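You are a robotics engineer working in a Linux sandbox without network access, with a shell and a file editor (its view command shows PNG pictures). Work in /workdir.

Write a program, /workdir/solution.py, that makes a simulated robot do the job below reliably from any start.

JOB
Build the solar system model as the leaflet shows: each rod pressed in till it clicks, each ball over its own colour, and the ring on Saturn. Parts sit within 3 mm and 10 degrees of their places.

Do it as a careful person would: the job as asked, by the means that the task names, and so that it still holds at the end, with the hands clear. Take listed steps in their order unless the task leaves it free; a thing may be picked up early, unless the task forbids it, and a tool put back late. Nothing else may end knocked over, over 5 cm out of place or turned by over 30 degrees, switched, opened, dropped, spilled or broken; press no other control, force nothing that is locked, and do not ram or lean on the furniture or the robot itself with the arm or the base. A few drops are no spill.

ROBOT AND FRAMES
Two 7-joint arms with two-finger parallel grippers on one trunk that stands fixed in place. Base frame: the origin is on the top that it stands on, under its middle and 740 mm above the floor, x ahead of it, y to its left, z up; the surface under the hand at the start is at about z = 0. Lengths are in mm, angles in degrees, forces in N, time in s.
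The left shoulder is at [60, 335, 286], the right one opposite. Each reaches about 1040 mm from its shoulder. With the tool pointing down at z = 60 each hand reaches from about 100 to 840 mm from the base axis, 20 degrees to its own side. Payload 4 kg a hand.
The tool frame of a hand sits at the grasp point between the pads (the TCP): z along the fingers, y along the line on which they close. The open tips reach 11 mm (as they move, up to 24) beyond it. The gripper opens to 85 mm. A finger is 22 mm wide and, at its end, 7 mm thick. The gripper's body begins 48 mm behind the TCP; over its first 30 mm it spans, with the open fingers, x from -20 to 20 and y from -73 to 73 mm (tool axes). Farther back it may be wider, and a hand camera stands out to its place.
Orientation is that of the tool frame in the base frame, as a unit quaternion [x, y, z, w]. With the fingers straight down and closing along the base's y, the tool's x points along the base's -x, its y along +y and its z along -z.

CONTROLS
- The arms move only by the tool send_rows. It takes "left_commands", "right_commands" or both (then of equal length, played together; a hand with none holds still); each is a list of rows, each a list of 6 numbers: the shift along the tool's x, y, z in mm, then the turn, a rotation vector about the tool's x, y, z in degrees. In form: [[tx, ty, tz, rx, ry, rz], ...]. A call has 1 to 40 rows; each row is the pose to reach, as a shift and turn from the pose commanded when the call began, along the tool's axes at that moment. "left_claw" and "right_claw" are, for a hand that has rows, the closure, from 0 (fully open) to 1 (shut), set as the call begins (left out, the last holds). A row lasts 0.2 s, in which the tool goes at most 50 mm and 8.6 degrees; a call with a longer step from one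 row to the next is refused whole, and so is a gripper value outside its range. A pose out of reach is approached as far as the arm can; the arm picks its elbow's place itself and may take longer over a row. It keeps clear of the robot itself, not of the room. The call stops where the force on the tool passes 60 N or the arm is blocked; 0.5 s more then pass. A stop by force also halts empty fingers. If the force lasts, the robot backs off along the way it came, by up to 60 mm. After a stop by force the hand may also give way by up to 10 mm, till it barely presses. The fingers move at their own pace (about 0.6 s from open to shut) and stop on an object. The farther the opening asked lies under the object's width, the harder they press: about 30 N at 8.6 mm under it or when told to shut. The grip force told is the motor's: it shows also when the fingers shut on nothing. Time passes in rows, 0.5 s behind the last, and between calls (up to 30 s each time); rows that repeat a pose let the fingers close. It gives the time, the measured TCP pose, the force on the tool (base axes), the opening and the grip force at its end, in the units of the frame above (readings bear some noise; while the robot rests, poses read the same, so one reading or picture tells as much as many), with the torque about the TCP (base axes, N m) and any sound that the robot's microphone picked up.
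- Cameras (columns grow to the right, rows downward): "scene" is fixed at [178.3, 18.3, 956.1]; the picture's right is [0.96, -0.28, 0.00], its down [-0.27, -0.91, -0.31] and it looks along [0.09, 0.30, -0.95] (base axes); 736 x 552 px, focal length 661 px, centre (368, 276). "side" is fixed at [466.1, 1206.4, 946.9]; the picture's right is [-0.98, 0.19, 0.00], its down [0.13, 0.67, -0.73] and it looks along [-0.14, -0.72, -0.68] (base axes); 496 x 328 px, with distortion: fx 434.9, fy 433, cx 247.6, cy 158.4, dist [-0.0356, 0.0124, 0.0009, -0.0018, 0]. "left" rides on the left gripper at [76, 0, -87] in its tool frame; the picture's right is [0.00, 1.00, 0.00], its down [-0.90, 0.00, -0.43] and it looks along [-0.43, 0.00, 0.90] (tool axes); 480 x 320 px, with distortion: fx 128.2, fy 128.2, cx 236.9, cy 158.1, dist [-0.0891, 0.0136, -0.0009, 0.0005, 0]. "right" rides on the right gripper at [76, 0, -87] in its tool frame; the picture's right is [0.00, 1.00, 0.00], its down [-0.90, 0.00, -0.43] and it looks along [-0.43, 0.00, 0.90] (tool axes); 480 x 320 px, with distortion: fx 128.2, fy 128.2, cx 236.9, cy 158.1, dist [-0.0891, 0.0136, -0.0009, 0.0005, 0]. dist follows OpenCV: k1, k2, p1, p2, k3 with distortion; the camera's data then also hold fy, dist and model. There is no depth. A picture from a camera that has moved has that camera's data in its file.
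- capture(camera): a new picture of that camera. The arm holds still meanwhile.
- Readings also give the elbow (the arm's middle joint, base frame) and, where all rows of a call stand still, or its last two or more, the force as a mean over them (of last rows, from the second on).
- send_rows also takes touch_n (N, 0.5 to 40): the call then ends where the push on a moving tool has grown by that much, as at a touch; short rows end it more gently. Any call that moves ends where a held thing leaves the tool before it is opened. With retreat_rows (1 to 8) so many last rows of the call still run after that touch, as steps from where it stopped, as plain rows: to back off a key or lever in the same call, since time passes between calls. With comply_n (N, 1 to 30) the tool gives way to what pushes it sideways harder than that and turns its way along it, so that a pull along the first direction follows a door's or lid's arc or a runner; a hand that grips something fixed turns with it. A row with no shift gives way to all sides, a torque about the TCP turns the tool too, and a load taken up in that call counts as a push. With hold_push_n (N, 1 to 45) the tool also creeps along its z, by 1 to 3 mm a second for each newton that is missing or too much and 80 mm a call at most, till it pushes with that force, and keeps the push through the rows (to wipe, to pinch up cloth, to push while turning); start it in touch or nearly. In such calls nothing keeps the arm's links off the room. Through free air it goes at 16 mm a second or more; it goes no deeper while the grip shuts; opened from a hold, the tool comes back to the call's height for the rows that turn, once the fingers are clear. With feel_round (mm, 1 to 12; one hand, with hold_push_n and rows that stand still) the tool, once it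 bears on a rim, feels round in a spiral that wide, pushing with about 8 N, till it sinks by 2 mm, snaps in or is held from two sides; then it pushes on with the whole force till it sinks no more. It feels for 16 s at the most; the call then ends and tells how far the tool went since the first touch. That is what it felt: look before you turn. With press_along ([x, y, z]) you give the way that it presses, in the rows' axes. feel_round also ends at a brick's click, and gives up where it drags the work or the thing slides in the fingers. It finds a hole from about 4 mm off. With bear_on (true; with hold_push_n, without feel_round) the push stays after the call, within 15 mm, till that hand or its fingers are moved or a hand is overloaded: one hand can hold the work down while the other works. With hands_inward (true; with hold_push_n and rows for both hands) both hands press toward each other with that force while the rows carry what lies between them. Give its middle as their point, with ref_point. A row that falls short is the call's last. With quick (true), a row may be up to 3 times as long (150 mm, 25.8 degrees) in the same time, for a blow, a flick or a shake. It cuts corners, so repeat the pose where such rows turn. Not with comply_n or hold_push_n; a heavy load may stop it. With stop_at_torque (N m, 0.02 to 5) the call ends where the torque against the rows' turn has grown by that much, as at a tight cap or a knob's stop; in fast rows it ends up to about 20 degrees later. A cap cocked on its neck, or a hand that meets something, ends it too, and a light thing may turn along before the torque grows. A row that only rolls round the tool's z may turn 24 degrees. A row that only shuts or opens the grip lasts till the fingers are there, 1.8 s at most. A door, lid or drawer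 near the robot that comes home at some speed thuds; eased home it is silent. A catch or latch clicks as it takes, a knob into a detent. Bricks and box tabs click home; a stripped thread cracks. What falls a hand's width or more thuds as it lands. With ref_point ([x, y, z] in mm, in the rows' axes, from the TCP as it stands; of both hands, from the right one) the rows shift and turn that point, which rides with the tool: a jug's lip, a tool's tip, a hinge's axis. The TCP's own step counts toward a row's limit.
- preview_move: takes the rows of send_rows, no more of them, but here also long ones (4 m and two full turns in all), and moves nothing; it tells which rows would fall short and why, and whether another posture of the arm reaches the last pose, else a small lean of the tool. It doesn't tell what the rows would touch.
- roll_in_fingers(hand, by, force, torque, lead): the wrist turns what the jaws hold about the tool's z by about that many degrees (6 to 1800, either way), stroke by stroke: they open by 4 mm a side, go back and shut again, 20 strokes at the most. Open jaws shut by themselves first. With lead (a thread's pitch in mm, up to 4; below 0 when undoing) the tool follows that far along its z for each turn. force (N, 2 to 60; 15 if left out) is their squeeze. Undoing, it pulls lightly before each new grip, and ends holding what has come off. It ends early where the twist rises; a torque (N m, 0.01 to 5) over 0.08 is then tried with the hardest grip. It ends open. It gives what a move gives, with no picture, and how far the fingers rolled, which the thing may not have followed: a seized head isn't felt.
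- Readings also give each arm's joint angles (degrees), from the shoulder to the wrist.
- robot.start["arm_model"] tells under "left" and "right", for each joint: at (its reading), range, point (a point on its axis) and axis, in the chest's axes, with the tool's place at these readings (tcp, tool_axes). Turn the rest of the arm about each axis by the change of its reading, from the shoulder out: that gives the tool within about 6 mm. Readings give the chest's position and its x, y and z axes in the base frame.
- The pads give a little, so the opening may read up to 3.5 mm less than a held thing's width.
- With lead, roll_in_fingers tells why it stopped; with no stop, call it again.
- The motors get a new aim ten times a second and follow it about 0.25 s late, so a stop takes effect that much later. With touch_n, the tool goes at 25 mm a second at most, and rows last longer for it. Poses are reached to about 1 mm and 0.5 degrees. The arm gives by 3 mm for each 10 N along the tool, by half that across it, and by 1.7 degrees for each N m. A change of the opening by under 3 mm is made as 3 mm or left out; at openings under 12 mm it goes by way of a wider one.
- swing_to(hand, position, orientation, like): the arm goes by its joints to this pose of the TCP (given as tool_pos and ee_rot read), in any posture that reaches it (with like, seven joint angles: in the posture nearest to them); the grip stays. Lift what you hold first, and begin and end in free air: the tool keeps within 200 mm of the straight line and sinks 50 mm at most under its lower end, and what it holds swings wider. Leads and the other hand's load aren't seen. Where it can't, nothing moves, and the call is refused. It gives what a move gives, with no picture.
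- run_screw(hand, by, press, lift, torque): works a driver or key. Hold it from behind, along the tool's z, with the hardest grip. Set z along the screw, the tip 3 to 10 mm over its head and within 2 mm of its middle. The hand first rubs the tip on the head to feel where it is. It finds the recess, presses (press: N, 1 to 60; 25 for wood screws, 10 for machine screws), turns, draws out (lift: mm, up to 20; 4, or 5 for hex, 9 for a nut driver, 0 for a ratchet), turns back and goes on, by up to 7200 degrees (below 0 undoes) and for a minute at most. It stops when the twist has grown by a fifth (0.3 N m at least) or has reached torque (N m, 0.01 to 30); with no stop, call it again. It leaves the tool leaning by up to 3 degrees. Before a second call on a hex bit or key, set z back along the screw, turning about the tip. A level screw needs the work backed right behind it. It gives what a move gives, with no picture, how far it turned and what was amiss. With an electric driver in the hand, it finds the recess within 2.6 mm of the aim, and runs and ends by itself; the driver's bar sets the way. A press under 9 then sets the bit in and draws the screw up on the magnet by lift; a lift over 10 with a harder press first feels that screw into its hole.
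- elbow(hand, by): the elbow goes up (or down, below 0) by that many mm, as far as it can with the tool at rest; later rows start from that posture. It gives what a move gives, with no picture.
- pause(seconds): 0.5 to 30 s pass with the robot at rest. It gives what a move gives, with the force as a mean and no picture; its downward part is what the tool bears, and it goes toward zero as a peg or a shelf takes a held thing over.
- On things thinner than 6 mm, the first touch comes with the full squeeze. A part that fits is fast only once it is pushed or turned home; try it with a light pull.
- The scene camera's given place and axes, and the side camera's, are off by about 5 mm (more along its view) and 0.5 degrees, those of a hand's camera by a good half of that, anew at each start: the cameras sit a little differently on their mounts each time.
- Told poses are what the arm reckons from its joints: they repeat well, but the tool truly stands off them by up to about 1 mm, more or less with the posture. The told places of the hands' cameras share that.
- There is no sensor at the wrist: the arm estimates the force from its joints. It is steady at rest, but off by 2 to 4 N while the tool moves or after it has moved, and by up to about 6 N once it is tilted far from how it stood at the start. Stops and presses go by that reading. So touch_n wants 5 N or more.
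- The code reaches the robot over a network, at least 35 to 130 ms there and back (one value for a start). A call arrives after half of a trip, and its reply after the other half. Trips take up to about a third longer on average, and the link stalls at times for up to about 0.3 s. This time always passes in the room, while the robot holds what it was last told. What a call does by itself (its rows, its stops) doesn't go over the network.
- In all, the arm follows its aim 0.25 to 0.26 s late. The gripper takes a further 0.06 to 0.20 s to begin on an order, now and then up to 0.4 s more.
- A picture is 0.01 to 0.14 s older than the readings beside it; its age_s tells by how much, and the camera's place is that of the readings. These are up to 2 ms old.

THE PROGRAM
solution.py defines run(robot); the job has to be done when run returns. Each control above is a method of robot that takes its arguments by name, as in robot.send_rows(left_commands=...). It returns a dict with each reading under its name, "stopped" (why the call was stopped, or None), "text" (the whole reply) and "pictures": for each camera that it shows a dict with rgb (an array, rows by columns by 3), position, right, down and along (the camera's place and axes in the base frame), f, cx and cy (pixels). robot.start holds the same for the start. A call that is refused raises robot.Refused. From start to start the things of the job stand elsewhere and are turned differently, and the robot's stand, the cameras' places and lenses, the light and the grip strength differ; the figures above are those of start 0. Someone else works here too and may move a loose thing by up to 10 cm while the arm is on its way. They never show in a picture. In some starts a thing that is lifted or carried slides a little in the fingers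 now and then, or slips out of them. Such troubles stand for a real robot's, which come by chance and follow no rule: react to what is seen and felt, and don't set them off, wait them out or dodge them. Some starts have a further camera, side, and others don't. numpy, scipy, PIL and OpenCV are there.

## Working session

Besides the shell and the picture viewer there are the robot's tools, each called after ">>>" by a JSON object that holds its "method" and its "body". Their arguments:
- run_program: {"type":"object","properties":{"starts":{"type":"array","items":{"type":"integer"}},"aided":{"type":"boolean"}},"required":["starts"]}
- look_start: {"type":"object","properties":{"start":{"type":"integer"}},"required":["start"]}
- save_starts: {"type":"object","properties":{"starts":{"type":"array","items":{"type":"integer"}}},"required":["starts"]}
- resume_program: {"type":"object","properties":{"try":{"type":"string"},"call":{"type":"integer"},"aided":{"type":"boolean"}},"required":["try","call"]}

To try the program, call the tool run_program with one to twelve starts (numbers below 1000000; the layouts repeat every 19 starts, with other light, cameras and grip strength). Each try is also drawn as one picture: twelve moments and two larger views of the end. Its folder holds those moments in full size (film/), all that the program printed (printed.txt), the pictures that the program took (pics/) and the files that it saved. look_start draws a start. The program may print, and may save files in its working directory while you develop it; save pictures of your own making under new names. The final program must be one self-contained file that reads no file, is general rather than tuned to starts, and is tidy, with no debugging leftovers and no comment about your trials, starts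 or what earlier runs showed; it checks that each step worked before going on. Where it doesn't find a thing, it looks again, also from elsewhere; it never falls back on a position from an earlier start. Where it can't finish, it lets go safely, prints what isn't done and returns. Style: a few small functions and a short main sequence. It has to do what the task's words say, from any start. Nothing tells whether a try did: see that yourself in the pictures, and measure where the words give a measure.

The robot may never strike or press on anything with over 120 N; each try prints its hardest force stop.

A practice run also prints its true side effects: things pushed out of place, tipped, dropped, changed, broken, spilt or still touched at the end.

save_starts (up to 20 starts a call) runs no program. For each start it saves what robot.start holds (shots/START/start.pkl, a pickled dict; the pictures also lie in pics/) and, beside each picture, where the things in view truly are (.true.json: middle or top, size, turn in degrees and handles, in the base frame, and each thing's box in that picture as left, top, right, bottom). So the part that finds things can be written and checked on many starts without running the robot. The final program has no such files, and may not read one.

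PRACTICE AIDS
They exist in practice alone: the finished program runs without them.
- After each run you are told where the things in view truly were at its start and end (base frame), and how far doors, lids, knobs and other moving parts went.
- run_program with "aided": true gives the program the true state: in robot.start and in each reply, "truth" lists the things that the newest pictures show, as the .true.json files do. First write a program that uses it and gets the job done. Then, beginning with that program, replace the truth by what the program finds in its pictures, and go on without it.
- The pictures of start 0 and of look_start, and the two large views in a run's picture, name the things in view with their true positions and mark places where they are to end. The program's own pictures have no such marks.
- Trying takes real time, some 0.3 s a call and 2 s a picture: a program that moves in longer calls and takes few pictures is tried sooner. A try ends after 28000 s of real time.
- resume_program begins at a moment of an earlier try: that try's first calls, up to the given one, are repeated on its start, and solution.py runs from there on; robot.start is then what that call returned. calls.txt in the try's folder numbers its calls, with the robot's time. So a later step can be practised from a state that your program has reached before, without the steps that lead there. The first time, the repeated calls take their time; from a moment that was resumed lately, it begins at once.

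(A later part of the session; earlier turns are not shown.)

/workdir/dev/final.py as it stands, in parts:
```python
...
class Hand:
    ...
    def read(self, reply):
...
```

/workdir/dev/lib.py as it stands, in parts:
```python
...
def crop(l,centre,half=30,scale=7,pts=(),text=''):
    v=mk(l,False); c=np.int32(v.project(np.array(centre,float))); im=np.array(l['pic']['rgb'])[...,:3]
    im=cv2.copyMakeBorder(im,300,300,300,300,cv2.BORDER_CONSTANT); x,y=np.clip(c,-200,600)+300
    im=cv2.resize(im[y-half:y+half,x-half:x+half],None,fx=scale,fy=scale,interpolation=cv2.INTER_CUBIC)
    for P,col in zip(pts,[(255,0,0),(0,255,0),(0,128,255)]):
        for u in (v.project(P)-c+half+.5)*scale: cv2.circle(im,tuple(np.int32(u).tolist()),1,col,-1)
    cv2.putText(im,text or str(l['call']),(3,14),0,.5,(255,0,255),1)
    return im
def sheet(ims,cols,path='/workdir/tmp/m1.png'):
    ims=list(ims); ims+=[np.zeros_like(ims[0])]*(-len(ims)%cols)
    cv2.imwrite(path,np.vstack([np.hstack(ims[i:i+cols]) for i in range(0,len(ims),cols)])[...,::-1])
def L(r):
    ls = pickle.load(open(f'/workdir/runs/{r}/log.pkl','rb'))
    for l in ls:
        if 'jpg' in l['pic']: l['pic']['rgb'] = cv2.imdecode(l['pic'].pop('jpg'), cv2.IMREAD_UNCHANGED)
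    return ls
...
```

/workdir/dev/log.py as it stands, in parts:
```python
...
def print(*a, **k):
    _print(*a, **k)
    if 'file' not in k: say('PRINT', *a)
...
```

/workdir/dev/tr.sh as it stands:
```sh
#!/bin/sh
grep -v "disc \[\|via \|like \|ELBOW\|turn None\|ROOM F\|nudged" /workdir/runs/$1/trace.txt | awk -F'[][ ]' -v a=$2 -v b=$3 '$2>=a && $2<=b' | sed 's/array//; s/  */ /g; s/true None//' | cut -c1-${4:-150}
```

```bash
cd /workdir; cat > /tmp/a.py <<'E'
exec(open('/workdir/dev/lib.py').read())
ims=[]
for run,calls,c in (('040_start248',(84,86,88,91),(333,535,4)),('040_start247',(50,72,67,91),(325,537,4))):
    ls=L(run); first=[l for l in ls if l['hand']=='scene' and l['part'] is None][-1]
    print(first['disc'],[l['disc'] for l in ls if l['call']==calls[0]])
    ims+=[crop(l,c,75,2) for l in [first]+[l for l in ls if l['call'] in calls]]
sheet(ims,5)
E
python3 /tmp/a.py; head -8 runs/040_start247/trace.txt | cut -c1-200; grep "disc \[" runs/040_start247/trace.txt | head -3
```

```text
[338.  301.4  24.  237. ] [array([337.3, 301.9,  24. , 237. ])]
[341.7 311.8  24.  216.7] [array([360.5, 248.5,  24. , 227.4])]
[14 58] calib [3.98, -0.36, -4.14, 0.43, 0.1, 0.01] [341.2 311.5  24.  216.5] 0.19 5
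[25 93] calib [-0.98, 0.13, 4.82, -0.05, 0.1, -0.05] [341.7 311.8  24.  216.7] 0.22 5
[28 101] ready [ 1.5 11.8 -5.6] [510.5 205.1   0.   45. ] {'bla': None, 'nep': [1.0, 1.0], 'ura': [-0.0, 1.0], 'mar': [-0.0, 0.0], 'ear': [-1.0, 4.0], 'ven': [1.0, 1.0], 'mer': [-0.0, 2.0], 'sat': [-1
[28 101] == white rod of neptune
[36 124]    fit 3v score 0.57 sup 0.91 [373.5 554.   35. ]  moved [-0.2 -0.5  0. ] true (array([ 1.5, -2. , -0. ]), 0)
[43 134]    took left [374.2 556.5  91.9  75.  -14. ] open 8.1 hold [ 4.1 -0.  26.9] -14.1
[45 142] DROP white rod of neptune [328.4 505.2  91.9  55.9 -14. ]
[45 142] PRINT white rod of neptune: practice drop
[49 147]    disc [ 0.5 -1.5  4.2 -0.6]
[71 204]    disc [-0.2  0.5  2.2 -0. ]
[95 266]    disc [-0.2  0.5  2.2 -0. ]
```

View /workdir/tmp/m1.png

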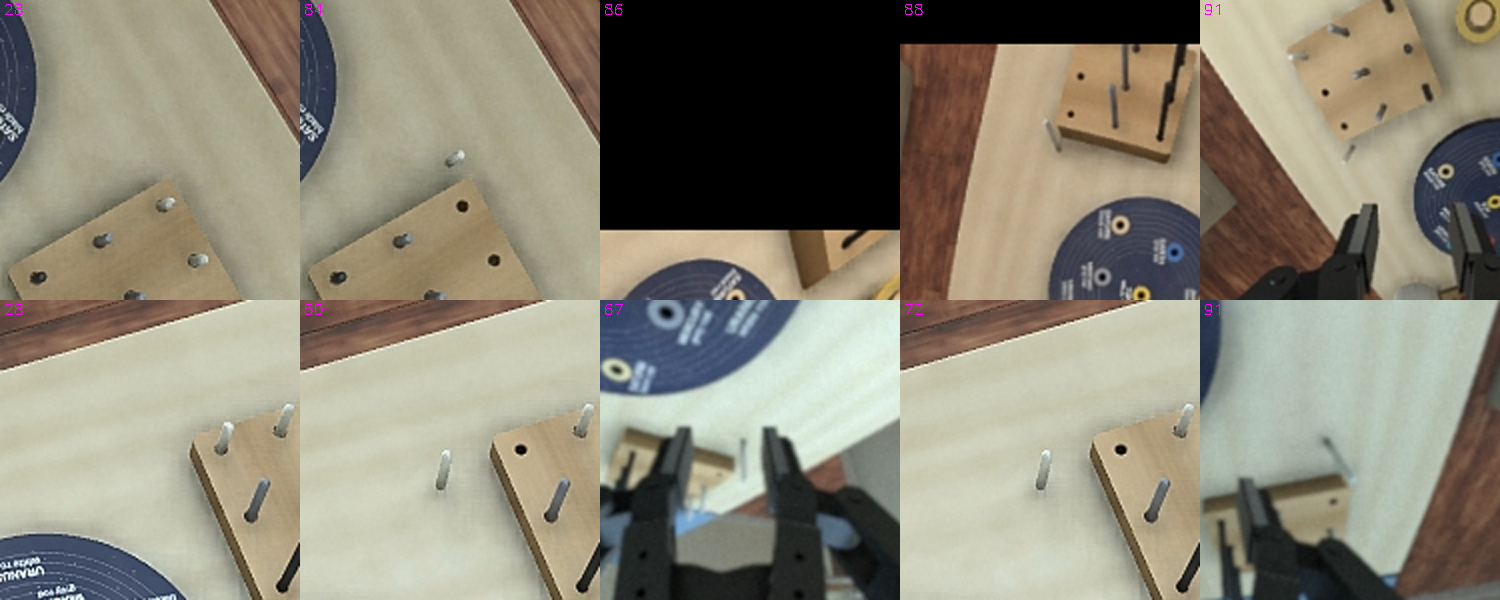

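```bash
cd /workdir; dev/tr.sh 040_start241 432 700 | grep -v "^\[[0-9 ]*\] ==" | head -50; echo; dev/tr.sh 040_start244 298 470 | head -40; echo;  dev/tr.sh 040_start244 1200 1420 | head -40
```

```text
[432 847] DROP black rod of saturn [422.6 463.2 127.6 19.8 -0.1]
[432 847] PRINT black rod of saturn: practice drop
[437 853] search 0.71 [385. 495. 4.] [-0.71, 0.71, 0.0] (([-3., 3., 0.]), 90)
[453 900] fit 4v score 0.67 sup 0.81 [382.8 497.8 3.6] [-0.73, 0.68, -0.0] moved [-0.2 -0.2 -0.4] true (([-0.8, 0.2, 0.4]), 90)
[453 900] NUDGE [382.8 497.8 4. ] [-0.7 0.7 0. ]
[454 908] from left [331. 541.4 28.5 56.8 -15. ] [433. 465. 7.]
[463 925] search 0.82 [391. 492. 4.] [-0.71, 0.71, 0.0] (([-2., 0., 0.]), 90)
[483 971] fit 4v score 0.56 sup 0.78 [388.6 492.3 4.1] [-0.71, 0.71, -0.03] moved [-0.4 -0.2 0.1] true (([ 0.4, -0.3, -0.1]), 90)
[483 971] NUDGE [388.6 492.3 4. ] [-0.7 0.7 0. ]
[484 978] from left [339.9 539.8 28.5 45.1 -15. ] [431. 450. 7.]
[494 998] search 0.78 [397. 486. 4.] [-0.71, 0.71, 0.0] (([-2., 0., 0.]), 90)
[513 1044] fit 4v score 0.52 sup 0.79 [394.7 486.2 4.1] [-0.71, 0.7, -0.0] moved [-0.3 -0.3 0.1] true (([ 0.3, -0.2, -0.1]), 90)
[513 1044] NUDGE [394.7 486.2 4. ] [-0.7 0.7 0. ]
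[514 1051] from left [344. 531.1 28.5 55.3 -15. ] [444. 452. 7.]
[525 1073] search 0.74 [400. 480. 4.] [-0.71, 0.71, 0.0] (([0., 1., 0.]), 90)
[546 1118] fit 4v score 0.43 sup 0.69 [400.3 480.8 4.8] [-0.7, 0.72, -0.01] moved [-0.2 -2.2 0.8] true (([-0.3, 0.2, -0.8]), 90)
[546 1118] NUDGE [400.3 480.8 4. ] [-0.7 0.7 0. ]
[547 1125] from left [350.1 526.8 26.5 44.1 0. ] [442. 438. 7.]
[558 1147] search 0.72 [406. 474. 4.] [-0.71, 0.71, 0.0] (([0., 0., 0.]), 90)
[577 1195] fit 4v score 0.60 sup 0.79 [406.5 474.5 3.6] [-0.7, 0.72, 0.0] moved [-2.5 -0. -0.4] true (([-0.5, -0.5, 0.4]), 90)
[577 1195] NUDGE [406.5 474.5 4. ] [-0.7 0.7 0. ]
[578 1202] from left [354.7 517.6 26.5 54.3 0. ] [455. 440. 7.]
[585 1220] PRINT black rod of saturn: it could not be taken upright
[590 1227] search 0.63 [415. 465. 4.] [-0.71, 0.71, 0.0] (([-1., 4., 0.]), 90)
[611 1276] fit 4v score 0.52 sup 0.89 [413.7 468.7 2.8] [-0.68, 0.73, -0.02] moved [-1.8 -0.3 -1.2] true (([0.3, 0.3, 1.2]), 90)
[611 1276] NUDGE [413.7 468.7 4. ] [-0.7 0.7 0. ]
[612 1281] from left [361.8 510. 26.5 63.2 0. ] [467. 442. 7.]
[623 1299] search 0.82 [424. 462. 4.] [-0.64, 0.77, 0.0] (([-3., 1., 0.]), 90)
[641 1346] fit 4v score 0.45 sup 0.46 [423. 462.9 12.4] [-0.63, 0.74, 0.22] moved [ 1. -1.6 -1.6] true (([-2. , 0.1, -8.4]), 90)
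[641 1346] PRINT black rod of saturn: it is not where it was thought to be
[646 1359] search 0.48 [424. 462. 4.] [-0.64, 0.77, 0.0] (([-3., 1., 0.]), 90)
[667 1412] fit 4v score 0.44 sup 0.81 [420.8 463.7 4.6] [-0.65, 0.76, -0.02] moved [-2.2 0.2 0.6] true (([ 0.2, -0.7, -0.6]), 90)
[667 1412] NUDGE [420.8 463.7 4. ] [-0.7 0.8 0. ]
[668 1418] from left [463.9 410.6 26.5 290.8 0. ] [400. 520. 7.]
[680 1439] search 0.43 [412. 474. 4.] [-0.64, 0.77, 0.0] (([0., 2., 0.]), 90)
[699 1486] fit 4v score 0.59 sup 0.75 [412.6 476.3 7.6] [-0.67, 0.73, -0.11] moved [-0.9 0.8 -1.4] true (([-0.6, -0.3, -3.6]), 90)
[699 1486] NUDGE [412.6 476.3 4. ] [-0.7 0.7 0. ]
[700 1491] from left [358.3 512.5 26.5 62.5 0. ] [466. 449. 7.]

[298 560] DROP black rod of saturn [434.4 453.7 127.6 15. -0. ]
[298 560] PRINT black rod of saturn: practice drop
[301 566] == black rod of saturn
[303 566] search 0.47 [388. 408. 28.] [0.71, 0.71, 0.0] (([0., 1., 0.]), 90)
[323 612] fit 4v score 0.65 sup 0.77 [389.4 409.5 27.7] [0.68, 0.74, 0.0] moved [ 0.9 1. -0.3] true (([-1.4, -0.5, 0.3]), 90)
[323 612] turn left [402.2 423.4 49.9 47.4 -2. ] -2.0
[330 633] took left [402.2 423.4 79.9 47.4 -2. ] open 8.1 hold [-18.4 0. 22.6] 87.8
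[334 646] hops (0.1,0.0)-0.1
[337 653] put [402.2 423.4 94.8 47.4 -2. ] [389.3 409.3 27.9] [0.68, 0.74, 0.0]
[360 686] fit 4v score 0.70 sup 0.81 [389.7 408.7 27.8] [0.68, 0.74, 0.0] moved [ 0.9 1.5 -0.2] true (([-1.7, -0.7, 0.2]), 90)
[360 686] turn left [402.5 422.7 49.9 47.4 -2. ] -2.0
[367 706] took left [402.5 422.7 79.9 47.4 -2. ] open 8.1 hold [-18.2 -0. 22.9] 87.8
[371 720] hops (0.2,-0.1)0.4
[374 727] put [402.5 422.7 95.3 47.4 -2. ] [389.8 408.5 28.1] [0.68, 0.74, -0.0]
[397 761] fit 4v score 0.71 sup 0.82 [389.8 408.6 27.6] [0.68, 0.73, 0.0] moved [ 2. 0.5 -0.4] true (([-0.8, -0.6, 0.4]), 90)
[397 761] turn left [402.6 422.5 49.9 47.3 -2. ] -2.0
[404 781] took left [402.6 422.5 79.9 47.3 -2. ] open 8.1 hold [-18.1 0. 23.3] 88.2
[408 795] hops (-0.4,-0.6)0.5
[411 801] put [402.6 422.5 95.4 47.3 -2. ] [389.4 408. 27.7] [0.68, 0.73, -0.0]
[434 835] fit 4v score 0.72 sup 0.80 [389.7 408.7 27.8] [0.68, 0.73, 0.0] moved [ 1.3 1.7 -0.2] true (([-0.7, -0.7, 0.2]), 90)
[434 835] turn left [402.6 422.5 49.9 46.9 -2. ] -2.0
[441 857] took left [402.6 422.5 79.9 46.9 -2. ] open 8.1 hold [-18.5 0. 22.4] 88.2
[445 871] hops (-0.4,-0.4)-0.1
[448 877] put [402.6 422.5 94.8 46.9 -2. ] [389.1 408.1 28. ] [0.68, 0.73, 0.0]

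[1202 2360] took left [526.1 536.8 114.1 22.5 0. ] open 8.1 hold [-0.2 -0. 28.8] -0.2
[1205 2372] seat [319.4 323.4 88.8 0. -0.2]
[1231 2405] hops (0.2,0.0)13.3 (-1.0,-0.1)13.2 (-0.2,-1.0)13.1 (-0.9,-0.3)13.0 (-1.0,-1.6)12.9 (-1.6,-1.5)12.8 (-0.8,-1.5)12.9 (-1.3,-0.9)12.8 (-4.0,0
[1246 2423] press [0. 0.] 14.5/-0 0.4/2 -0.1/6 -0.3/12 -0.3/20 -0.4/25 -0.5/32 -0.9/37 -0.6/43 -0.9/50 -0.9/55 12.3/-0
[1246 2423] PRINT black rod of sun: it did not click, so it is tried the other way up
[1249 2430] == black rod of sun
[1269 2455] fit 4v score 0.71 sup 0.87 [319.5 321. 75. ] moved [-0.1 -0.4 0. ] 
[1269 2455] turn left [340.4 321. 112.4 0. -38. ] 52.0
[1280 2470] fit 3v score 0.70 sup 0.52 [319.4 320. 74.6] moved [ 0.9 0. -0.4] 
[1280 2470] turn left [340.3 320. 112. 0. -38. ] 52.0
[1287 2480] took left [340.3 320. 142. 0. -38. ] open 8.1 hold [ 6.7 0. 42. ] 141.9
[1291 2496] hops (-0.5,0.1)-0.0
[1294 2502] put [340.3 320. 157. 0. -38. ] [319.1 320.1 74.8] [-0.0, -0.0, -1.0]
[1315 2528] fit 4v score 0.63 sup 0.66 [318.5 319.7 74.9] moved [ 0.4 -0.9 -0.1] 
[1315 2528] turn left [339.4 319.7 112.3 0. -38. ] 52.0
[1326 2544] fit 3v score 0.68 sup 0.49 [318.7 319.6 74.6] moved [ 1.2 -0.6 -0.4] 
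[1326 2544] turn left [339.6 319.6 112.1 0. -38. ] 52.0
[1333 2554] took left [339.6 319.6 142.1 0. -38. ] open 8.1 hold [ 6.6 0. 42.7] 142.1
[1337 2569] hops (0.1,0.1)0.1
[1340 2575] put [339.6 319.6 157.2 0. -38. ] [318.7 319.7 74.4] [0.0, 0.0, -1.0]
[1361 2602] fit 4v score 0.75 sup 0.92 [318.8 323.7 59.9] moved [-0.4 0.4 -0.1] 
[1361 2602] turn left [338.9 318.3 97.3 345. -38. ] 52.0
[1372 2618] fit 3v score 0.82 sup 0.96 [318.9 323.7 59.6] moved [-0.2 0.3 -0.4] 
[1372 2618] turn left [339.1 318.2 97. 345. -38. ] 52.0
[1380 2630] took left [339.1 318.2 127. 345. -38. ] open 8.1 hold [ 6.9 -0. 42.8] 141.8
[1384 2645] hops (0.2,-0.0)0.4
[1387 2651] put [339.1 318.2 142.4 345. -38. ] [319. 323.7 59.5] [0.0, -0.0, -1.0]
[1409 2682] fit 4v score 0.78 sup 0.94 [319.2 323.7 60. ] moved [0.1 0.3 0. ] 
[1409 2682] turn left [339.4 318.3 97.4 345. -38. ] 52.0
```

```bash
cd /workdir; dev/tr.sh 040_start243 705 850 | grep -v "^\[[0-9 ]*\] ==" | head -30; echo; dev/tr.sh 040_start243 1000 1060 190| head -24; echo;  dev/tr.sh 040_start247 611 770 | grep -v "^\[[0-9 ]*\] ==" | head -30
```

```text
[705 1399] DROP black rod of saturn [410.9 416. 115.6 8.6 -0. ]
[705 1399] PRINT black rod of saturn: practice drop
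[707 1402] ! heard: thud, thud
[710 1405] search 0.11 [676. 591. 4.] [-0.71, 0.71, 0.0] None
[712 1422] search 0.20 [ -98. -120. 4.] [0.77, 0.64, 0.0] None
[714 1442] search 0.15 [901. 372. 4.] [-0.77, 0.64, 0.0] None
[717 1463] search 0.25 [631. 645. 4.] [-0.71, 0.71, 0.0] None
[719 1482] search 0.29 [643. 636. 4.] [-0.71, 0.71, 0.0] None
[737 1531] PRINT black rod of saturn: it is not where it was thought to be
[742 1542] search 0.11 [673. 594. 4.] [-0.71, 0.71, 0.0] None
[744 1558] search 0.21 [ -95. -117. 4.] [0.77, 0.64, 0.0] None
[746 1578] search 0.15 [898. 375. 4.] [-0.71, 0.71, 0.0] None
[749 1598] search 0.25 [499. 780. 4.] [-0.64, 0.77, 0.0] None
[751 1617] search 0.27 [613. 666. 4.] [-0.71, 0.71, 0.0] None
[769 1664] PRINT black rod of saturn: it is not where it was thought to be
[774 1675] search 0.11 [679. 591. 4.] [-0.77, 0.64, 0.0] None
[776 1690] search 0.20 [ -98. -117. 4.] [0.77, 0.64, 0.0] None
[778 1709] search 0.15 [898. 375. 4.] [-0.71, 0.71, 0.0] None
[781 1731] search 0.24 [583. 693. 4.] [-0.71, 0.71, 0.0] None
[783 1751] search 0.28 [583. 696. 4.] [-0.71, 0.71, 0.0] None
[801 1805] PRINT black rod of saturn: it is not where it was thought to be
[806 1816] search 0.11 [685. 582. 4.] [-0.71, 0.71, 0.0] None
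[808 1834] search 0.21 [ -86. -105. 4.] [0.71, 0.71, 0.0] None
[810 1857] search 0.15 [898. 372. 4.] [-0.77, 0.64, 0.0] None
[813 1883] search 0.24 [550. 729. 4.] [-0.71, 0.71, 0.0] None
[815 1903] search 0.28 [676. 603. 4.] [-0.71, 0.71, 0.0] None
[836 1958] PRINT black rod of saturn: it is not where it was thought to be

[1001 2271] press [345. 0.] 14.3/-1 0.2/1 -0.4/9 -0.5/12 -0.4/19 -0.5/24 -0.6/32 -0.8/37 -0.8/42 -0.7/50 -0.8/55 11.9/0
[1001 2271] PRINT black rod of sun: it did not click, so it is tried the other way up
[1004 2278] == black rod of sun
[1027 2307] fit 4v score 0.65 sup 0.96 [321.6 281.6 60. ] moved [-0.7 0.2 -0. ] 
[1027 2307] turn left [340.9 273.6 97.4 337.5 -38. ] 52.0
[1040 2328] fit 3v score 0.75 sup 0.92 [322.3 281.3 73.7] moved [ 1.7 -0.8 -1.3] 
[1040 2328] turn left [342.5 275.9 111.1 345. -38. ] 52.0
[1048 2340] took left [342.5 275.9 141.1 345. -38. ] open 8.1 hold [ 6.7 -0. 42.4] 141.9
[1048 2340] LOADED SWING left [342.5 275.9 141.1 345. -38. ] [243.5 -51.1 65. 60. 52. ]
[1049 2348] LOADED SWING left [342.6 276. 201.7 -14.9 -38.1] [243.5 -51.1 65. 60. 52. ]
[1051 2354] PRINT black rod of sun: the left hand did not get there (it found no way there; nothing moved)
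[1053 2365] ! left hand out of reach, approached as far as the arm can: row 16 (row 16: the arm would meet the other arm; short by 8.0 mm and 8.0 degrees)
[1053 2365] PRINT black rod of sun: the left hand did not get there (out of reach)
[1054 2366] ! left hand out of reach, approached as far as the arm can: row 1 (row 1: the arm would meet the other arm; short by 9.0 mm and 0.0 degrees)
[1055 2368] ! left hand out of reach, approached as far as the arm can: row 5 (row 5: the arm would meet the other arm; short by 7.0 mm and 0.0 degrees)
[1055 2368] PRINT black rod of sun: the left hand did not get there (out of reach)
[1056 2369] ! left hand out of reach, approached as far as the arm can: row 1 (row 1: the arm would meet the other arm; short by 9.0 mm and 0.0 degrees)
[1057 2369] ! left hand out of reach, approached as far as the arm can: row 1 (row 1: the arm would meet the other arm; short by 9.0 mm and 0.0 degrees)
[1057 2369] PRINT black rod of sun: the left hand did not get there (out of reach)
[1058 2370] ! left hand out of reach, approached as far as the arm can: row 1 (row 1: the arm would meet the other arm; short by 9.0 mm and 0.0 degrees)
[1059 2371] ! left hand out of reach, approached as far as the arm can: row 1 (row 1: the arm would meet the other arm; short by 9.0 mm and 0.0 degrees)
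[1059 2371] PRINT black rod of sun: the left hand did not get there (out of reach)
[1060 2372] ! left hand out of reach, approached as far as the arm can: row 1 (row 1: the arm would meet the other arm; short by 9.0 mm and 0.0 degrees)

[611 1290] DROP black rod of saturn [434.1 413.7 115.6 4.7 -0.1]
[611 1290] PRINT black rod of saturn: practice drop
[616 1296] search 0.25 [406. 129. 4.] [0.94, 0.34, 0.0] None
[618 1313] search 0.18 [ -95. -114. 4.] [0.77, 0.64, 0.0] None
[620 1333] search 0.29 [403. 360. 28.] [0.34, 0.94, 0.0] (([11., 27., -7.]), 70)
[623 1356] search 0.34 [415. 387. 28.] [0.42, 0.91, 0.0] (([-1., 0., -7.]), 70)
[643 1404] PRINT black rod of saturn: it is not where it was thought to be
[648 1417] search 0.25 [406. 129. 4.] [0.94, 0.34, 0.0] None
[650 1433] search 0.19 [346. 123. 28.] [-0.98, 0.17, 0.0] None
[652 1453] search 0.20 [364. 114. 4.] [-1.0, 0.09, 0.0] None
[655 1476] search 0.22 [631. 642. 4.] [-0.71, 0.71, 0.0] None
[657 1496] search 0.28 [604. 672. 4.] [-0.71, 0.71, 0.0] None
[675 1547] PRINT black rod of saturn: it is not where it was thought to be
[680 1559] search 0.25 [406. 129. 4.] [0.94, 0.34, 0.0] None
[682 1575] search 0.18 [370. 120. 4.] [-1.0, 0.09, 0.0] None
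[684 1594] search 0.20 [394. 117. 4.] [1.0, 0.09, 0.0] None
[687 1616] search 0.21 [649. 624. 4.] [-0.71, 0.71, 0.0] None
[689 1634] search 0.27 [574. 702. 4.] [-0.71, 0.71, 0.0] None
[707 1687] PRINT black rod of saturn: it is not where it was thought to be
[712 1698] search 0.25 [406. 129. 4.] [0.94, 0.34, 0.0] None
[714 1716] search 0.19 [ -95. -114. 4.] [0.77, 0.64, 0.0] None
[716 1738] search 0.21 [292. 135. 4.] [-0.87, 0.5, 0.0] None
[719 1761] search 0.23 [634. 639. 4.] [-0.71, 0.71, 0.0] None
[721 1785] search 0.23 [541. 735. 4.] [-0.71, 0.71, 0.0] None
[744 1849] fit 4v score 0.36 sup 0.62 [432.3 132.1 15.4] [0.69, 0.71, -0.15] moved [-5.2 -3.9 -7.5] 
[744 1849] NUDGE [432.3 132.1 15.4] [ 0.7 0.7 -0.1]
[744 1849] PRINT black rod of saturn: no hand can get at it
[759 1881] fit 3v score 0.80 sup 0.99 [495.5 501.8 57. ] moved [ 1.6 -0.3 -0. ] 
[767 1893] took left [495.5 501.8 115.6 22.5 0. ] open 8.1 hold [ 0.1 -0. 29.2] -0.1
```

```bash
cd /workdir && wc -l dev/p*.py && cat dev/p1_kit.py
```

```text
  223 dev/p1_kit.py
  248 dev/p2_see.py
  318 dev/p3_move.py
  796 dev/p4_job.py
 1585 total
"""Builds the solar system model: nine rods clicked into the disc, nine balls on them, the ring on Saturn."""
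import copy
import itertools
import re

import cv2
import numpy as np
from scipy.ndimage import maximum_filter
from scipy.optimize import least_squares
from scipy.spatial.transform import Rotation

UP = np.array([0.0, 0.0, 1.0])

# ---------------------------------------------------------------- the kit (mm, degrees)

DISC_TOP, DISC_RADIUS, SOCKET_RADIUS, SOCKET_DEPTH = 24.0, 128.0, 12.0, 15.0
RACK_TOP, RACK_FLOOR, RACK_PITCH, RACK_HALF = 24.0, 6.0, (60.0, 50.0, 0.0), (77.0, 67.0)
TRAY_TOP, PEG_HEIGHT, TRAY_PITCH, TRAY_HALF = 12.0, 10.0, (85.0, 72.0, 0.0), (110.0, 95.0)
ROD_RADIUS, BALL_FLAT, LEDGE_RADIUS, LEDGE_DROP = 4.0, 6.0, 22.0, 3.5
RING_OUTER, RING_INNER, RING_THICKNESS, STAND_TOP = 29.0, 19.0, 5.0, 14.0
LEAFLET_REACH, LEAFLET_LENGTH, LEAFLET_SLOPE = 210.0, 300.0, 60.0

# A tone is (log red/green, log green/blue, log brightness against the picture's bright parts).
RODS = {  # length, tone
    "white": (58.0, (0.01, 0.04, -0.05)),
    "grey": (80.0, (0.0, 0.01, -0.6)),
    "black": (102.0, (0.02, 0.04, -1.4)),
}
PLANETS = {  # in the leaflet's order: rod, socket (radius, angle), ball radius, peg on the tray, tone
    "neptune": ("white", (112, 356), 16.5, (1, 0), (0.15, -0.62, -0.75)),
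    "uranus": ("white", (104, 288), 17.0, (0, -1), (-0.62, 0.01, -0.55)),
    "mars": ("white", (80, 322), 13.0, (1, -1), (0.78, 0.20, -0.9)),
    "earth": ("grey", (72, 145), 15.0, (-1, 0), (-0.51, -0.27, -0.7)),
    "venus": ("grey", (65, 25), 14.0, (1, 1), (0.05, 0.19, -0.2)),
    "mercury": ("grey", (58, 248), 12.0, (0, 0), (-0.02, -0.04, -0.5)),
    "saturn": ("black", (96, 200), 18.0, (0, 1), (0.13, 0.35, -0.35)),
    "jupiter": ("black", (88, 86), 23.0, (-1, 1), (0.36, 0.45, -0.4)),
    "sun": ("black", (0, 0), 27.0, (-1, -1), (0.22, 1.09, -0.4)),
}
RING_TONE = (0.14, 0.47, -0.35)


def unit(v):
    return v / (np.linalg.norm(v, axis=-1, keepdims=True) + 1e-9)


def heading(degrees):
    """The level direction at this angle from x."""
    a = np.radians(degrees)
    return np.stack([np.cos(a), np.sin(a), 0 * a], -1)


def bearing(v):
    return np.degrees(np.arctan2(v[1], v[0]))


def placed(points, pose):
    """Points of a body, seen in the base frame; pose is x, y, z, yaw and optionally two leans."""
    angles = np.r_[pose[3:], 0, 0][:3]
    return Rotation.from_euler("ZYX", angles, degrees=True).apply(points) + pose[:3]


def relative(points, pose):
    """Points of the base frame, seen from a level body."""
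    return placed(points - pose[:3], [0, 0, 0, -pose[3]])


SOCKETS = {name: spec[1][0] * heading(spec[1][1]) for name, spec in PLANETS.items()}
PEGS = np.array([(*spec[3], 0) for spec in PLANETS.values()]) * TRAY_PITCH
RACK_HOLES = np.array(list(itertools.product((-1, 0, 1), (-1, 0, 1), (0,)))) * RACK_PITCH
LEAFLET = Rotation.from_euler("x", -LEAFLET_SLOPE, degrees=True).apply(list(itertools.product(  # points behind it
    np.linspace(35 - LEAFLET_REACH, LEAFLET_REACH - 35, 9), np.linspace(0, 30 - LEAFLET_LENGTH, 7), [-54])))


def circle(centre, radius, eye, count=24):
    """Outline of a level circle: points, and outward normals square to the line of sight."""
    out = heading(np.arange(count) * 360 / count)
    points = centre[..., None, :] + radius * out
    return points, unit(np.cross(points - eye, np.cross(UP, out)))


def beads(start, end, radius):
    """A rod-shaped obstacle as a row of spheres (x, y, z, radius)."""
    centres = np.linspace(start, end, 2 + int(1.5 * np.linalg.norm(np.subtract(end, start)) / radius))
    return np.c_[centres, np.full(len(centres), radius)]


def joined(outlines):
    return tuple(np.concatenate(each, -2) for each in zip(*outlines))


class Part:
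    """A loose part of the kit.

    pos is its middle (None while unknown) and axis the direction that is to point up. Its lowest point lies foot
    under its middle; when it is in place, its middle is seat above the disc, having gone down by entry from the
    first touch. It goes in from capture off, stops lower from funnel off, and cannot fall once it is in by catch.
    tilts are those that suit the hand. It has strayed once it has left its holder, and is lost while it is not
    known which way up it is. last_known is where it was last seen or held, missed_at lists where it has since been
    sought in vain, and searched_in is the fixed camera's view in which it is being sought. nudged holds circles round
    the aims of the last pushes, which are not to be repeated."""
    handle = 0.0

    def __init__(self, name, planet, tone, width, foot):
        self.name, self.planet, self.tone, self.width, self.foot = name, planet, np.array(tone), width, foot
        self.pos, self.axis, self.nudged = None, UP, []
        self.last_known, self.missed_at, self.searched_in = None, [], None
        self.strayed, self.lost, self.done = False, False, False

    @property
    def upright(self):
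        return self.axis[2] > 0.98

    @property
    def lying(self):
        """Whether it is a rod that stands on neither end."""
        return False

    def miss(self, place):
        """Notes that it has not been found at the place."""
        self.pos, self.missed_at = None, [*self.missed_at, place]

    def underside(self):
        """Points on which it may rest, from its middle."""
        return [-self.foot * UP]

    def attitudes(self, roughly_known):
        """The directions that its axis may have."""
        return [self.axis]


class Rod(Part):
    """Only one end clicks in, and both look alike: once a rod has been lost, its axis may point the wrong way."""
    capture, funnel, catch, entry, tilts = 0.65, 2.7, 7.5, SOCKET_DEPTH, (0, -7, 7, -14, 14, -20, -26, -33)

    def __init__(self, planet):
        colour = PLANETS[planet][0]
        length, tone = RODS[colour]
        super().__init__(f"{colour} rod of {planet}", planet, tone, 2 * ROD_RADIUS, length / 2)
        self.seat, self.handle, self.nest = self.foot - SOCKET_DEPTH, 0.36 * self.foot, None

    @property
    def lying(self):
        return abs(self.axis[2]) < 0.98

    def underside(self):
        along = np.linspace(-self.foot, self.foot, 9)[:, None] * self.axis
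        return along - ROD_RADIUS * UP if self.lying else [-self.foot * UP]

    def attitudes(self, roughly_known):
        if not roughly_known:
            return [UP, *heading(np.arange(0, 180, 5))]
        turns = itertools.product((-5, 0, 5), np.arange(-0.4, 0.41, 0.1))
        return [unit(heading(bearing(self.axis) + turn) + rise * UP) for turn, rise in turns] if self.lying else [UP]

    def spheres(self):
        return beads(self.pos - (self.foot - 2) * self.axis, self.pos + (self.foot - 2) * self.axis, ROD_RADIUS + 0.5)

    def body(self, centre, eye, count=None):
        hidden, count = (0, count or 10) if self.lying else (RACK_TOP - RACK_FLOOR, count or 5)
        return centre[..., None, :] + np.linspace(hidden + 4 - self.foot, self.foot - 4, count)[:, None] * self.axis

    def outline(self, centre, eye, count=24):
        core = self.body(centre, eye, count // 2)
        side = unit(np.cross(core - eye, self.axis))
        ends = np.repeat([self.axis, -self.axis], count // 12, 0) if self.lying else []
        caps = [(centre[..., None, :] + self.foot * end, end + 0 * core[..., :1, :]) for end in ends]
        return joined([*((core + ROD_RADIUS * s, s) for s in (side, -side)), *caps])


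class Ball(Part):
    capture, funnel, catch, tilts = 2.0, 0.0, 5.0, (35, 30, 40, 25, 45, 18, 52, 10, 0, -10, -20)

    def __init__(self, planet):
        rod, _, self.radius, _, tone = PLANETS[planet]
        width = 2 * (LEDGE_RADIUS if planet == "saturn" else self.radius)
        super().__init__(f"{planet} ball", planet, tone, width, np.sqrt(self.radius ** 2 - BALL_FLAT ** 2))
        bore = min(1.2 * self.radius, 20)
        self.seat, self.entry = RODS[rod][0] - SOCKET_DEPTH + self.radius - bore, bore - self.radius + self.foot

    def underside(self):
        return [-(self.foot if self.upright else self.radius) * UP]

    def spheres(self):
        return np.array([[*self.pos, self.width / 2]])

    def rim(self, centre, eye, count):
        sight = (centre - eye)[..., None, :]
        across = unit(np.cross(sight, UP + [1e-3, 0, 0]))
        turn = heading(np.arange(count) * 360 / count)
        out = turn[:, :1] * across + turn[:, 1:2] * unit(np.cross(sight, across))
        return out, self.radius / np.sqrt(np.maximum(1 - self.radius ** 2 / (sight ** 2).sum(-1, keepdims=True), 0.1))

    def body(self, centre, eye):
        out, radius = self.rim(centre, eye, 6)
        return centre[..., None, :] + 0.6 * radius * out

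    def outline(self, centre, eye, count=24):
        out, radius = self.rim(centre, eye, count)
        outlines = [(centre[..., None, :] + radius * out, out)]
        if self.planet == "saturn" and self.upright:
            outlines.append(circle(centre - LEDGE_DROP * UP, LEDGE_RADIUS, eye, count // 2))
        return joined(outlines)


class Ring(Part):
    capture, funnel, catch, entry, tilts = 2.5, 0.0, 9.0, 18.0, (15, 8, 22, 0, 30, -10, 40, -20)

    def __init__(self):
        super().__init__("ring", "saturn", RING_TONE, 2 * RING_OUTER, RING_THICKNESS / 2)
        self.seat = Ball("saturn").seat

    def spheres(self):
        return np.c_[circle(self.pos, RING_OUTER - 4, UP)[0], np.full(24, 4.5)]

    def body(self, centre, eye):
        return circle(centre + self.foot * UP, (RING_OUTER + RING_INNER) / 2, eye, 8)[0]

    def outline(self, centre, eye, count=24):
        top = centre + self.foot * UP
        inner, outward = circle(top, RING_INNER, eye, count // 2)
        return joined([circle(top, RING_OUTER, eye, count // 2), (inner, -outward)])
```

```bash
cd /workdir && cat dev/p2_see.py
```

```text
# ---------------------------------------------------------------- seeing

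WORK_AREA = np.array([[-150.0, -150.0], [750.0, 750.0]])
OPPONENT = np.array([[0.33, 0.34, 0.33], [1.0, -1.0, 0.0], [0.6, 0.6, -1.2]])


class View:
    """A picture with its camera. blind holds boxes (eight corners each) that hide what lies behind them."""
    def __init__(self, picture, mount=np.zeros(6), blind=()):
        self.eye = np.array(picture["position"], float)
        self.axes = np.array([picture[k] for k in ("right", "down", "along")], float)
        self.focal = np.array([picture["f"], picture.get("fy", picture["f"])])
        self.centre = np.array([picture["cx"], picture["cy"]])
        self.lens = np.array(picture.get("dist", np.zeros(5)), float)
        moved = self.remounted(mount)
        self.eye, self.axes = moved.eye, moved.axes
        rgb = np.asarray(picture["rgb"], np.float32)[..., :3]
        self.bright = np.percentile(rgb.mean(-1), 85)
        self.image = cv2.resize(rgb, None, fx=2, fy=2, interpolation=cv2.INTER_CUBIC).clip(0, 255)
        for corners in blind:
            cv2.fillConvexPoly(self.image, cv2.convexHull(np.int32(2 * self.project(corners) + 1)), [np.nan] * 3)

    def hide(self, spheres):
        """Blanks out what these spheres (x, y, z, radius) cover."""
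        for *centre, radius in spheres:
            u, v, w = np.int32(2 * self.project(centre + radius * np.r_[[0 * UP], self.axes[:2]]) + 1)
            cv2.circle(self.image, u.tolist(), int(min(np.linalg.norm([v - u, w - u], axis=1))), [np.nan] * 3, -1)

    def remounted(self, mount):
        """The same picture from a camera that is shifted and turned by mount, in its own axes."""
        view = copy.copy(self)
        view.eye = self.eye + mount[:3] @ self.axes
        view.axes = Rotation.from_rotvec(mount[3:], degrees=True).as_matrix() @ self.axes
        return view

    def project(self, points):
        seen = (points - self.eye) @ self.axes.T
        depth = np.maximum(seen[..., 2], 0.3 * np.linalg.norm(seen, axis=-1))
        x, y = seen[..., 0] / depth, seen[..., 1] / depth
        k1, k2, p1, p2, k3 = self.lens
        r2 = x * x + y * y
        gain = 1 + r2 * (k1 + r2 * (k2 + r2 * k3)) + 2 * (p1 * y + p2 * x)
        return np.stack([x * gain + p2 * r2, y * gain + p1 * r2], -1) * self.focal + self.centre

    def colours(self, pixels):
        """Colours at these pixels; NaN where hidden or outside the picture."""
        count = pixels.size // 2
        where = np.resize(np.float32(2 * pixels + 0.5), (count // 1024 + 1, 1024, 2))
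        seen = cv2.remap(self.image, where, None, cv2.INTER_LINEAR, borderValue=[np.nan] * 3)
        return seen.reshape(-1, 3)[:count].reshape(*pixels.shape[:-1], 3)

    def traced(self, points, normals):
        pixels = self.project(points)
        return pixels, unit(self.project(points + 0.1 * normals) - pixels)

    def contrast(self, a, b):
        """How much two colours differ, relative to their brightness."""
        return np.linalg.norm((a - b) @ OPPONENT.T, axis=-1) / (0.5 * (a + b).mean(-1) + 0.3 * self.bright)

    def edges(self, points, normals, reach):
        """The strongest edge within reach pixels across each outline point: pixel, direction and weight."""
        pixels, across = self.traced(points, normals)
        steps = np.arange(-reach - 0.75, reach + 0.76, 0.25)
        profile = self.colours(pixels[:, None] + steps[:, None] * across[:, None])
        slope = np.linalg.norm((profile[:, 4:] - profile[:, :-4]) @ OPPONENT.T, axis=-1)
        visible = np.isfinite(slope).all(1)
        slope, steps, row = np.nan_to_num(slope), steps[2:-2], np.arange(len(pixels))
        peaks = (slope[:, 1:-1] >= slope[:, 2:]) & (slope[:, 1:-1] >= slope[:, :-2])
        best = 1 + (peaks * slope[:, 1:-1] / (1 + (steps[1:-1] / reach) ** 2)).argmax(1)
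        before, peak, after = (slope[row, best + k] for k in (-1, 0, 1))
        shift = steps[best] + 0.125 * np.clip((after - before) / (2 * peak - before - after + 1e-6), -1, 1)
        weight = np.clip((peak / self.bright - 0.01) / 0.04, 0, 1) * peaks.any(1)
        return pixels + shift[:, None] * across, across, np.where(visible, weight, np.nan)


def fit(model, start, spread, reaches=(3, 2, 1.5)):
    """Fits model(values) -> [(view, points, normals)] to the edges in the views.

    Gives the values and, for each outline point, how well an edge supports it (NaN where hidden)."""
    start, spread = np.array(start, float), np.r_[spread, 0.3]
    values = np.r_[start, 0]
    for reach in reaches:
        found = [view.edges(points, normals, reach) for view, points, normals in model(values[:-1])]
        pixels, across, weight = (np.concatenate(each) for each in zip(*found))

        def gaps(v):
            traced = np.concatenate([view.project(points) for view, points, _ in model(v[:-1])])
            return ((traced - pixels) * across).sum(1) + v[-1]

        def misfit(v):
            g = gaps(v)
            soft = np.sign(g) * np.sqrt(np.log1p((g / 0.4) ** 2))
            return np.r_[soft * np.nan_to_num(weight), (v - np.r_[start, 0]) / spread]

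        values = least_squares(misfit, values, x_scale=spread, xtol=1e-4).x
    return values[:-1], weight * (np.abs(gaps(values)) < 0.7)


def share(values):
    """The mean along the last axis, in which hidden samples count only where they are most."""
    return np.nansum(values, -1) / np.maximum(np.isfinite(values).sum(-1), 0.5 * values.shape[-1])


def likeness(view, part, centres):
    """For each centre, from 0 to 1, how much the view looks as if the part were there."""
    if centres.size > 15000:  # in halves, to spare memory
        return np.concatenate([likeness(view, part, half) for half in np.array_split(centres, 2)])
    logs = np.log(view.colours(view.project(part.body(centres, view.eye))) + 15)
    tone = np.stack([logs[..., 0] - logs[..., 1], logs[..., 1] - logs[..., 2],
                     logs.mean(-1) - np.log(view.bright + 15)], -1)
    slack = np.r_[0.1 + 0.25 * np.abs(part.tone[:2]), 0.45]
    score = share(np.exp(-0.5 * (((tone - part.tone) / slack) ** 2).sum(-1)))
    if part.lying:  # a rod is even along its length, which lettering is not
        score *= np.exp(-share(np.abs(np.diff(tone[..., 2])) ** 2) / 0.2 ** 2)
    worth = score > 0.15
    pixels, across = view.traced(*part.outline(centres[worth], view.eye))
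    step = view.contrast(view.colours(pixels - 1.3 * across), view.colours(pixels + 1.3 * across))
    score[~worth] = 0
    score[worth] = np.sqrt(score[worth]) * share(np.tanh(step / 0.14) ** 2)
    return score


def grid(area, z, step):
    x, y = np.meshgrid(*(np.arange(low, high + step / 2, step) for low, high in np.transpose(area)))
    return np.stack([x, y, np.full_like(x, z)], -1)


def around(point, reach):
    return np.array([point[:2] - reach, point[:2] + reach])


def best_pattern(maps, offsets, cells, yaws):
    """The pose (x, y, z, yaw) at which score maps over the grid cells, each read at its offset, add up most."""
    step, best = cells[0, 1, 0] - cells[0, 0, 0], (-np.inf, None)
    maps = [maximum_filter(m, 2).astype(np.float32) for m in maps]
    for yaw in yaws:
        shifts = placed(offsets, [0, 0, 0, yaw])[:, :2] / step
        total = sum(cv2.warpAffine(m, np.c_[np.eye(2), -0.5 - s], m.shape[::-1]) for m, s in zip(maps, shifts))
        if total.max() > best[0]:
            best = total.max(), np.r_[cells.reshape(-1, 3)[total.argmax()], yaw]
    return best[1], best[0] / len(maps)


def spot_disc(view, area=WORK_AREA, yaws=np.arange(0, 360, 2)):
    """Rough pose of the disc, from its pattern of bright rings on a dark ground."""
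    cells = grid(area, DISC_TOP, 2)
    level = np.nan_to_num(np.log(view.colours(view.project(cells)).max(-1) + 15), nan=4.0).astype(np.float32)
    radius = 2 * np.hypot(*np.mgrid[-9:10, -9:10])
    hole, ring, ground = (cv2.filter2D(level, -1, np.float32(band / band.sum())) for band in
                          (radius < 3, (radius > 6.5) & (radius < 11), (radius > 13.5) & (radius < 18)))
    ringness = np.clip(np.minimum(ring - hole, ring - ground), 0, 0.4)
    return best_pattern([ringness] * len(SOCKETS), list(SOCKETS.values()), cells, yaws)[0]


def fit_disc(view, rough, trusted=False):
    """The disc's exact pose as this view sees it, or None if its sockets and its rim are not there."""
    start, out = np.r_[rough[:2], DISC_TOP, rough[3], 0, 0], heading(np.arange(0, 360, 3))
    skyline = out[((placed(DISC_RADIUS * out, start) - view.eye) * placed(out, [0, 0, 0, start[3]])).sum(1) > 10]

    def model(pose):
        rim = placed(DISC_RADIUS * skyline, pose)
        sockets = joined(zip(*circle(placed(list(SOCKETS.values()), pose), SOCKET_RADIUS, view.eye, 32)))
        return [(view, *sockets), (view, rim, unit(np.cross(rim - view.eye, np.cross(UP, rim - pose[:3]))))]

    spread = [3, 3, 0.5, 1, 0.1, 0.1] if trusted else [10, 10, 10, 3, 0.6, 0.6]
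    pose, support = fit(model, start, spread, (3, 2, 2, 1.5))
    sockets, rim = np.split(support, [32 * len(SOCKETS)])
    found, rimmed = (share(sockets.reshape(-1, 32)) > 0.55).sum(), np.nansum(rim) / max(np.isfinite(rim).sum(), 20)
    return pose if (found >= 4 and rimmed > 0.6) or (trusted and found and rimmed > 0.72) else None


def calibrate(views, discs):
    """The camera's mount and the disc's pose on which several views agree; and how far one still disagrees."""
    sockets = list(SOCKETS.values())
    seen = [view.project(placed(sockets, disc)) for view, disc in zip(views, discs)]

    def misfit(v):
        true, play = placed(sockets, [v[6], v[7], DISC_TOP, v[8]]), v[9:].reshape(-1, 3)
        gaps = [view.remounted(v[:6]).project(true + p) - pixels for view, pixels, p in zip(views, seen, play)]
        return np.r_[np.ravel(gaps) / 0.1, v[:3] / 3, v[3:6] / 0.2, v[9:] / 0.5]

    best = least_squares(misfit, np.r_[np.zeros(6), discs[-1][[0, 1, 3]], np.zeros(3 * len(views))]).x
    return best[:6], np.insert(best[6:9], 2, DISC_TOP), np.abs(best[9:]).max()


def outside(cells, taken):
    """Which cells lie outside all the circles (x, y, radius) that are taken."""
    taken = np.reshape(taken, (-1, 3))
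    return (np.linalg.norm(cells[..., None, :2] - taken[:, :2], axis=-1) > taken[:, 2]).all(-1)


def spot_holder(view, parts, places, floor, taken):
    """The pose of the rack or the tray, from most of its parts standing at their places; None if none shows."""
    cells = grid(WORK_AREA, floor, 2.5)
    free = outside(cells, taken)
    maps = [likeness(view, part, cells + part.foot * UP) * free for part in parts]
    pose, score = best_pattern(maps, places, cells, np.arange(0, 360, 1.5))
    return pose if score > 0.33 else None


def spot_leaflet(view):
    """The middle of the leaflet's foot, x along it: the line beyond which the beige table turns into white paper."""
    def best(poses, reach):
        foot = poses[:, None, :3] + np.linspace(-reach, reach, 43)[:, None] * heading(poses[:, 3:])
        behind = heading(poses[:, 3:] - 90)
        logs = np.log([view.colours(view.project(foot + step * behind)) + 15 for step in (-9, -3, 3, 7)])
        blue = logs[..., 2] - logs[..., 0]
        return poses[np.nansum(np.tanh((blue[2:].min(0) - blue[:2].max(0)) / 0.08) - 0.3, 1).argmax()]

    lines = itertools.product(range(110, 260, 2), range(28, 63))
    line = best(np.array([(*490 * heading(45) + away * heading(-45), yaw) for away, yaw in lines]), 150)
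    return best(line + np.outer(np.arange(-120, 121, 4), np.r_[heading(line[3]), 0]), LEAFLET_REACH)


def novelty(view, earlier, points):
    """For each point, from 0 to 1, how much it has changed since the earlier picture of the same camera."""
    now, then = (each.colours(view.project(points)) for each in (view, earlier))
    return np.where(np.isnan(now[..., 0]), 0.5, np.nan_to_num(np.tanh(view.contrast(now, then) / 0.08) ** 2, nan=1))


def fit_part(views, part, spread):
    """Moves the part's place, and a lying rod's axis, onto the edges; gives the share of its outline they support."""
    axis, sway = part.axis, 0.1 if part.lying else 1e-4

    def model(v):
        part.pos, part.axis = v[:3], unit(axis + v[3] * np.cross(UP, axis) + v[4] * UP)
        return [(view, *part.outline(part.pos, view.eye, 64)) for view in views]

    values, support = fit(model, np.r_[part.pos, 0, 0], np.r_[spread, sway, sway])
    model(values)
    return share(support)


def spot_hole(views, ball):
    """The direction from the ball's middle in which its hole shows as a dark spot, and how dark that is."""
    height = np.linspace(-0.85, 0.999, 2500)[:, None]
    ways = np.sqrt(1 - height ** 2) * heading(137.508 * np.arange(len(height))) + height * UP
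    across, turn = unit(np.cross(ways, UP))[:, None], heading(np.arange(0, 360, 45))
    out = turn[:, :1] * across + turn[:, 1:2] * np.cross(ways[:, None], across)
    mouth, lip = (ball.pos + ball.foot * ways[:, None] + radius * out for radius in (2.3, BALL_FLAT + 1))
    total, weights = 0, 0.15
    for view in views:
        inner, outer = (np.log(view.colours(view.project(points)).max(-1) + 10) for points in (mouth, lip))
        dark = np.sort(outer, 1)[:, 1:4].mean(1) - inner.mean(1)
        weight = np.clip(ways @ unit(view.eye - ball.pos) - 0.3, 0, 1) * np.isfinite(dark)
        total, weights = total + weight * np.nan_to_num(dark), weights + weight
    return ways[(total / weights).argmax()], (total / weights).max()
```

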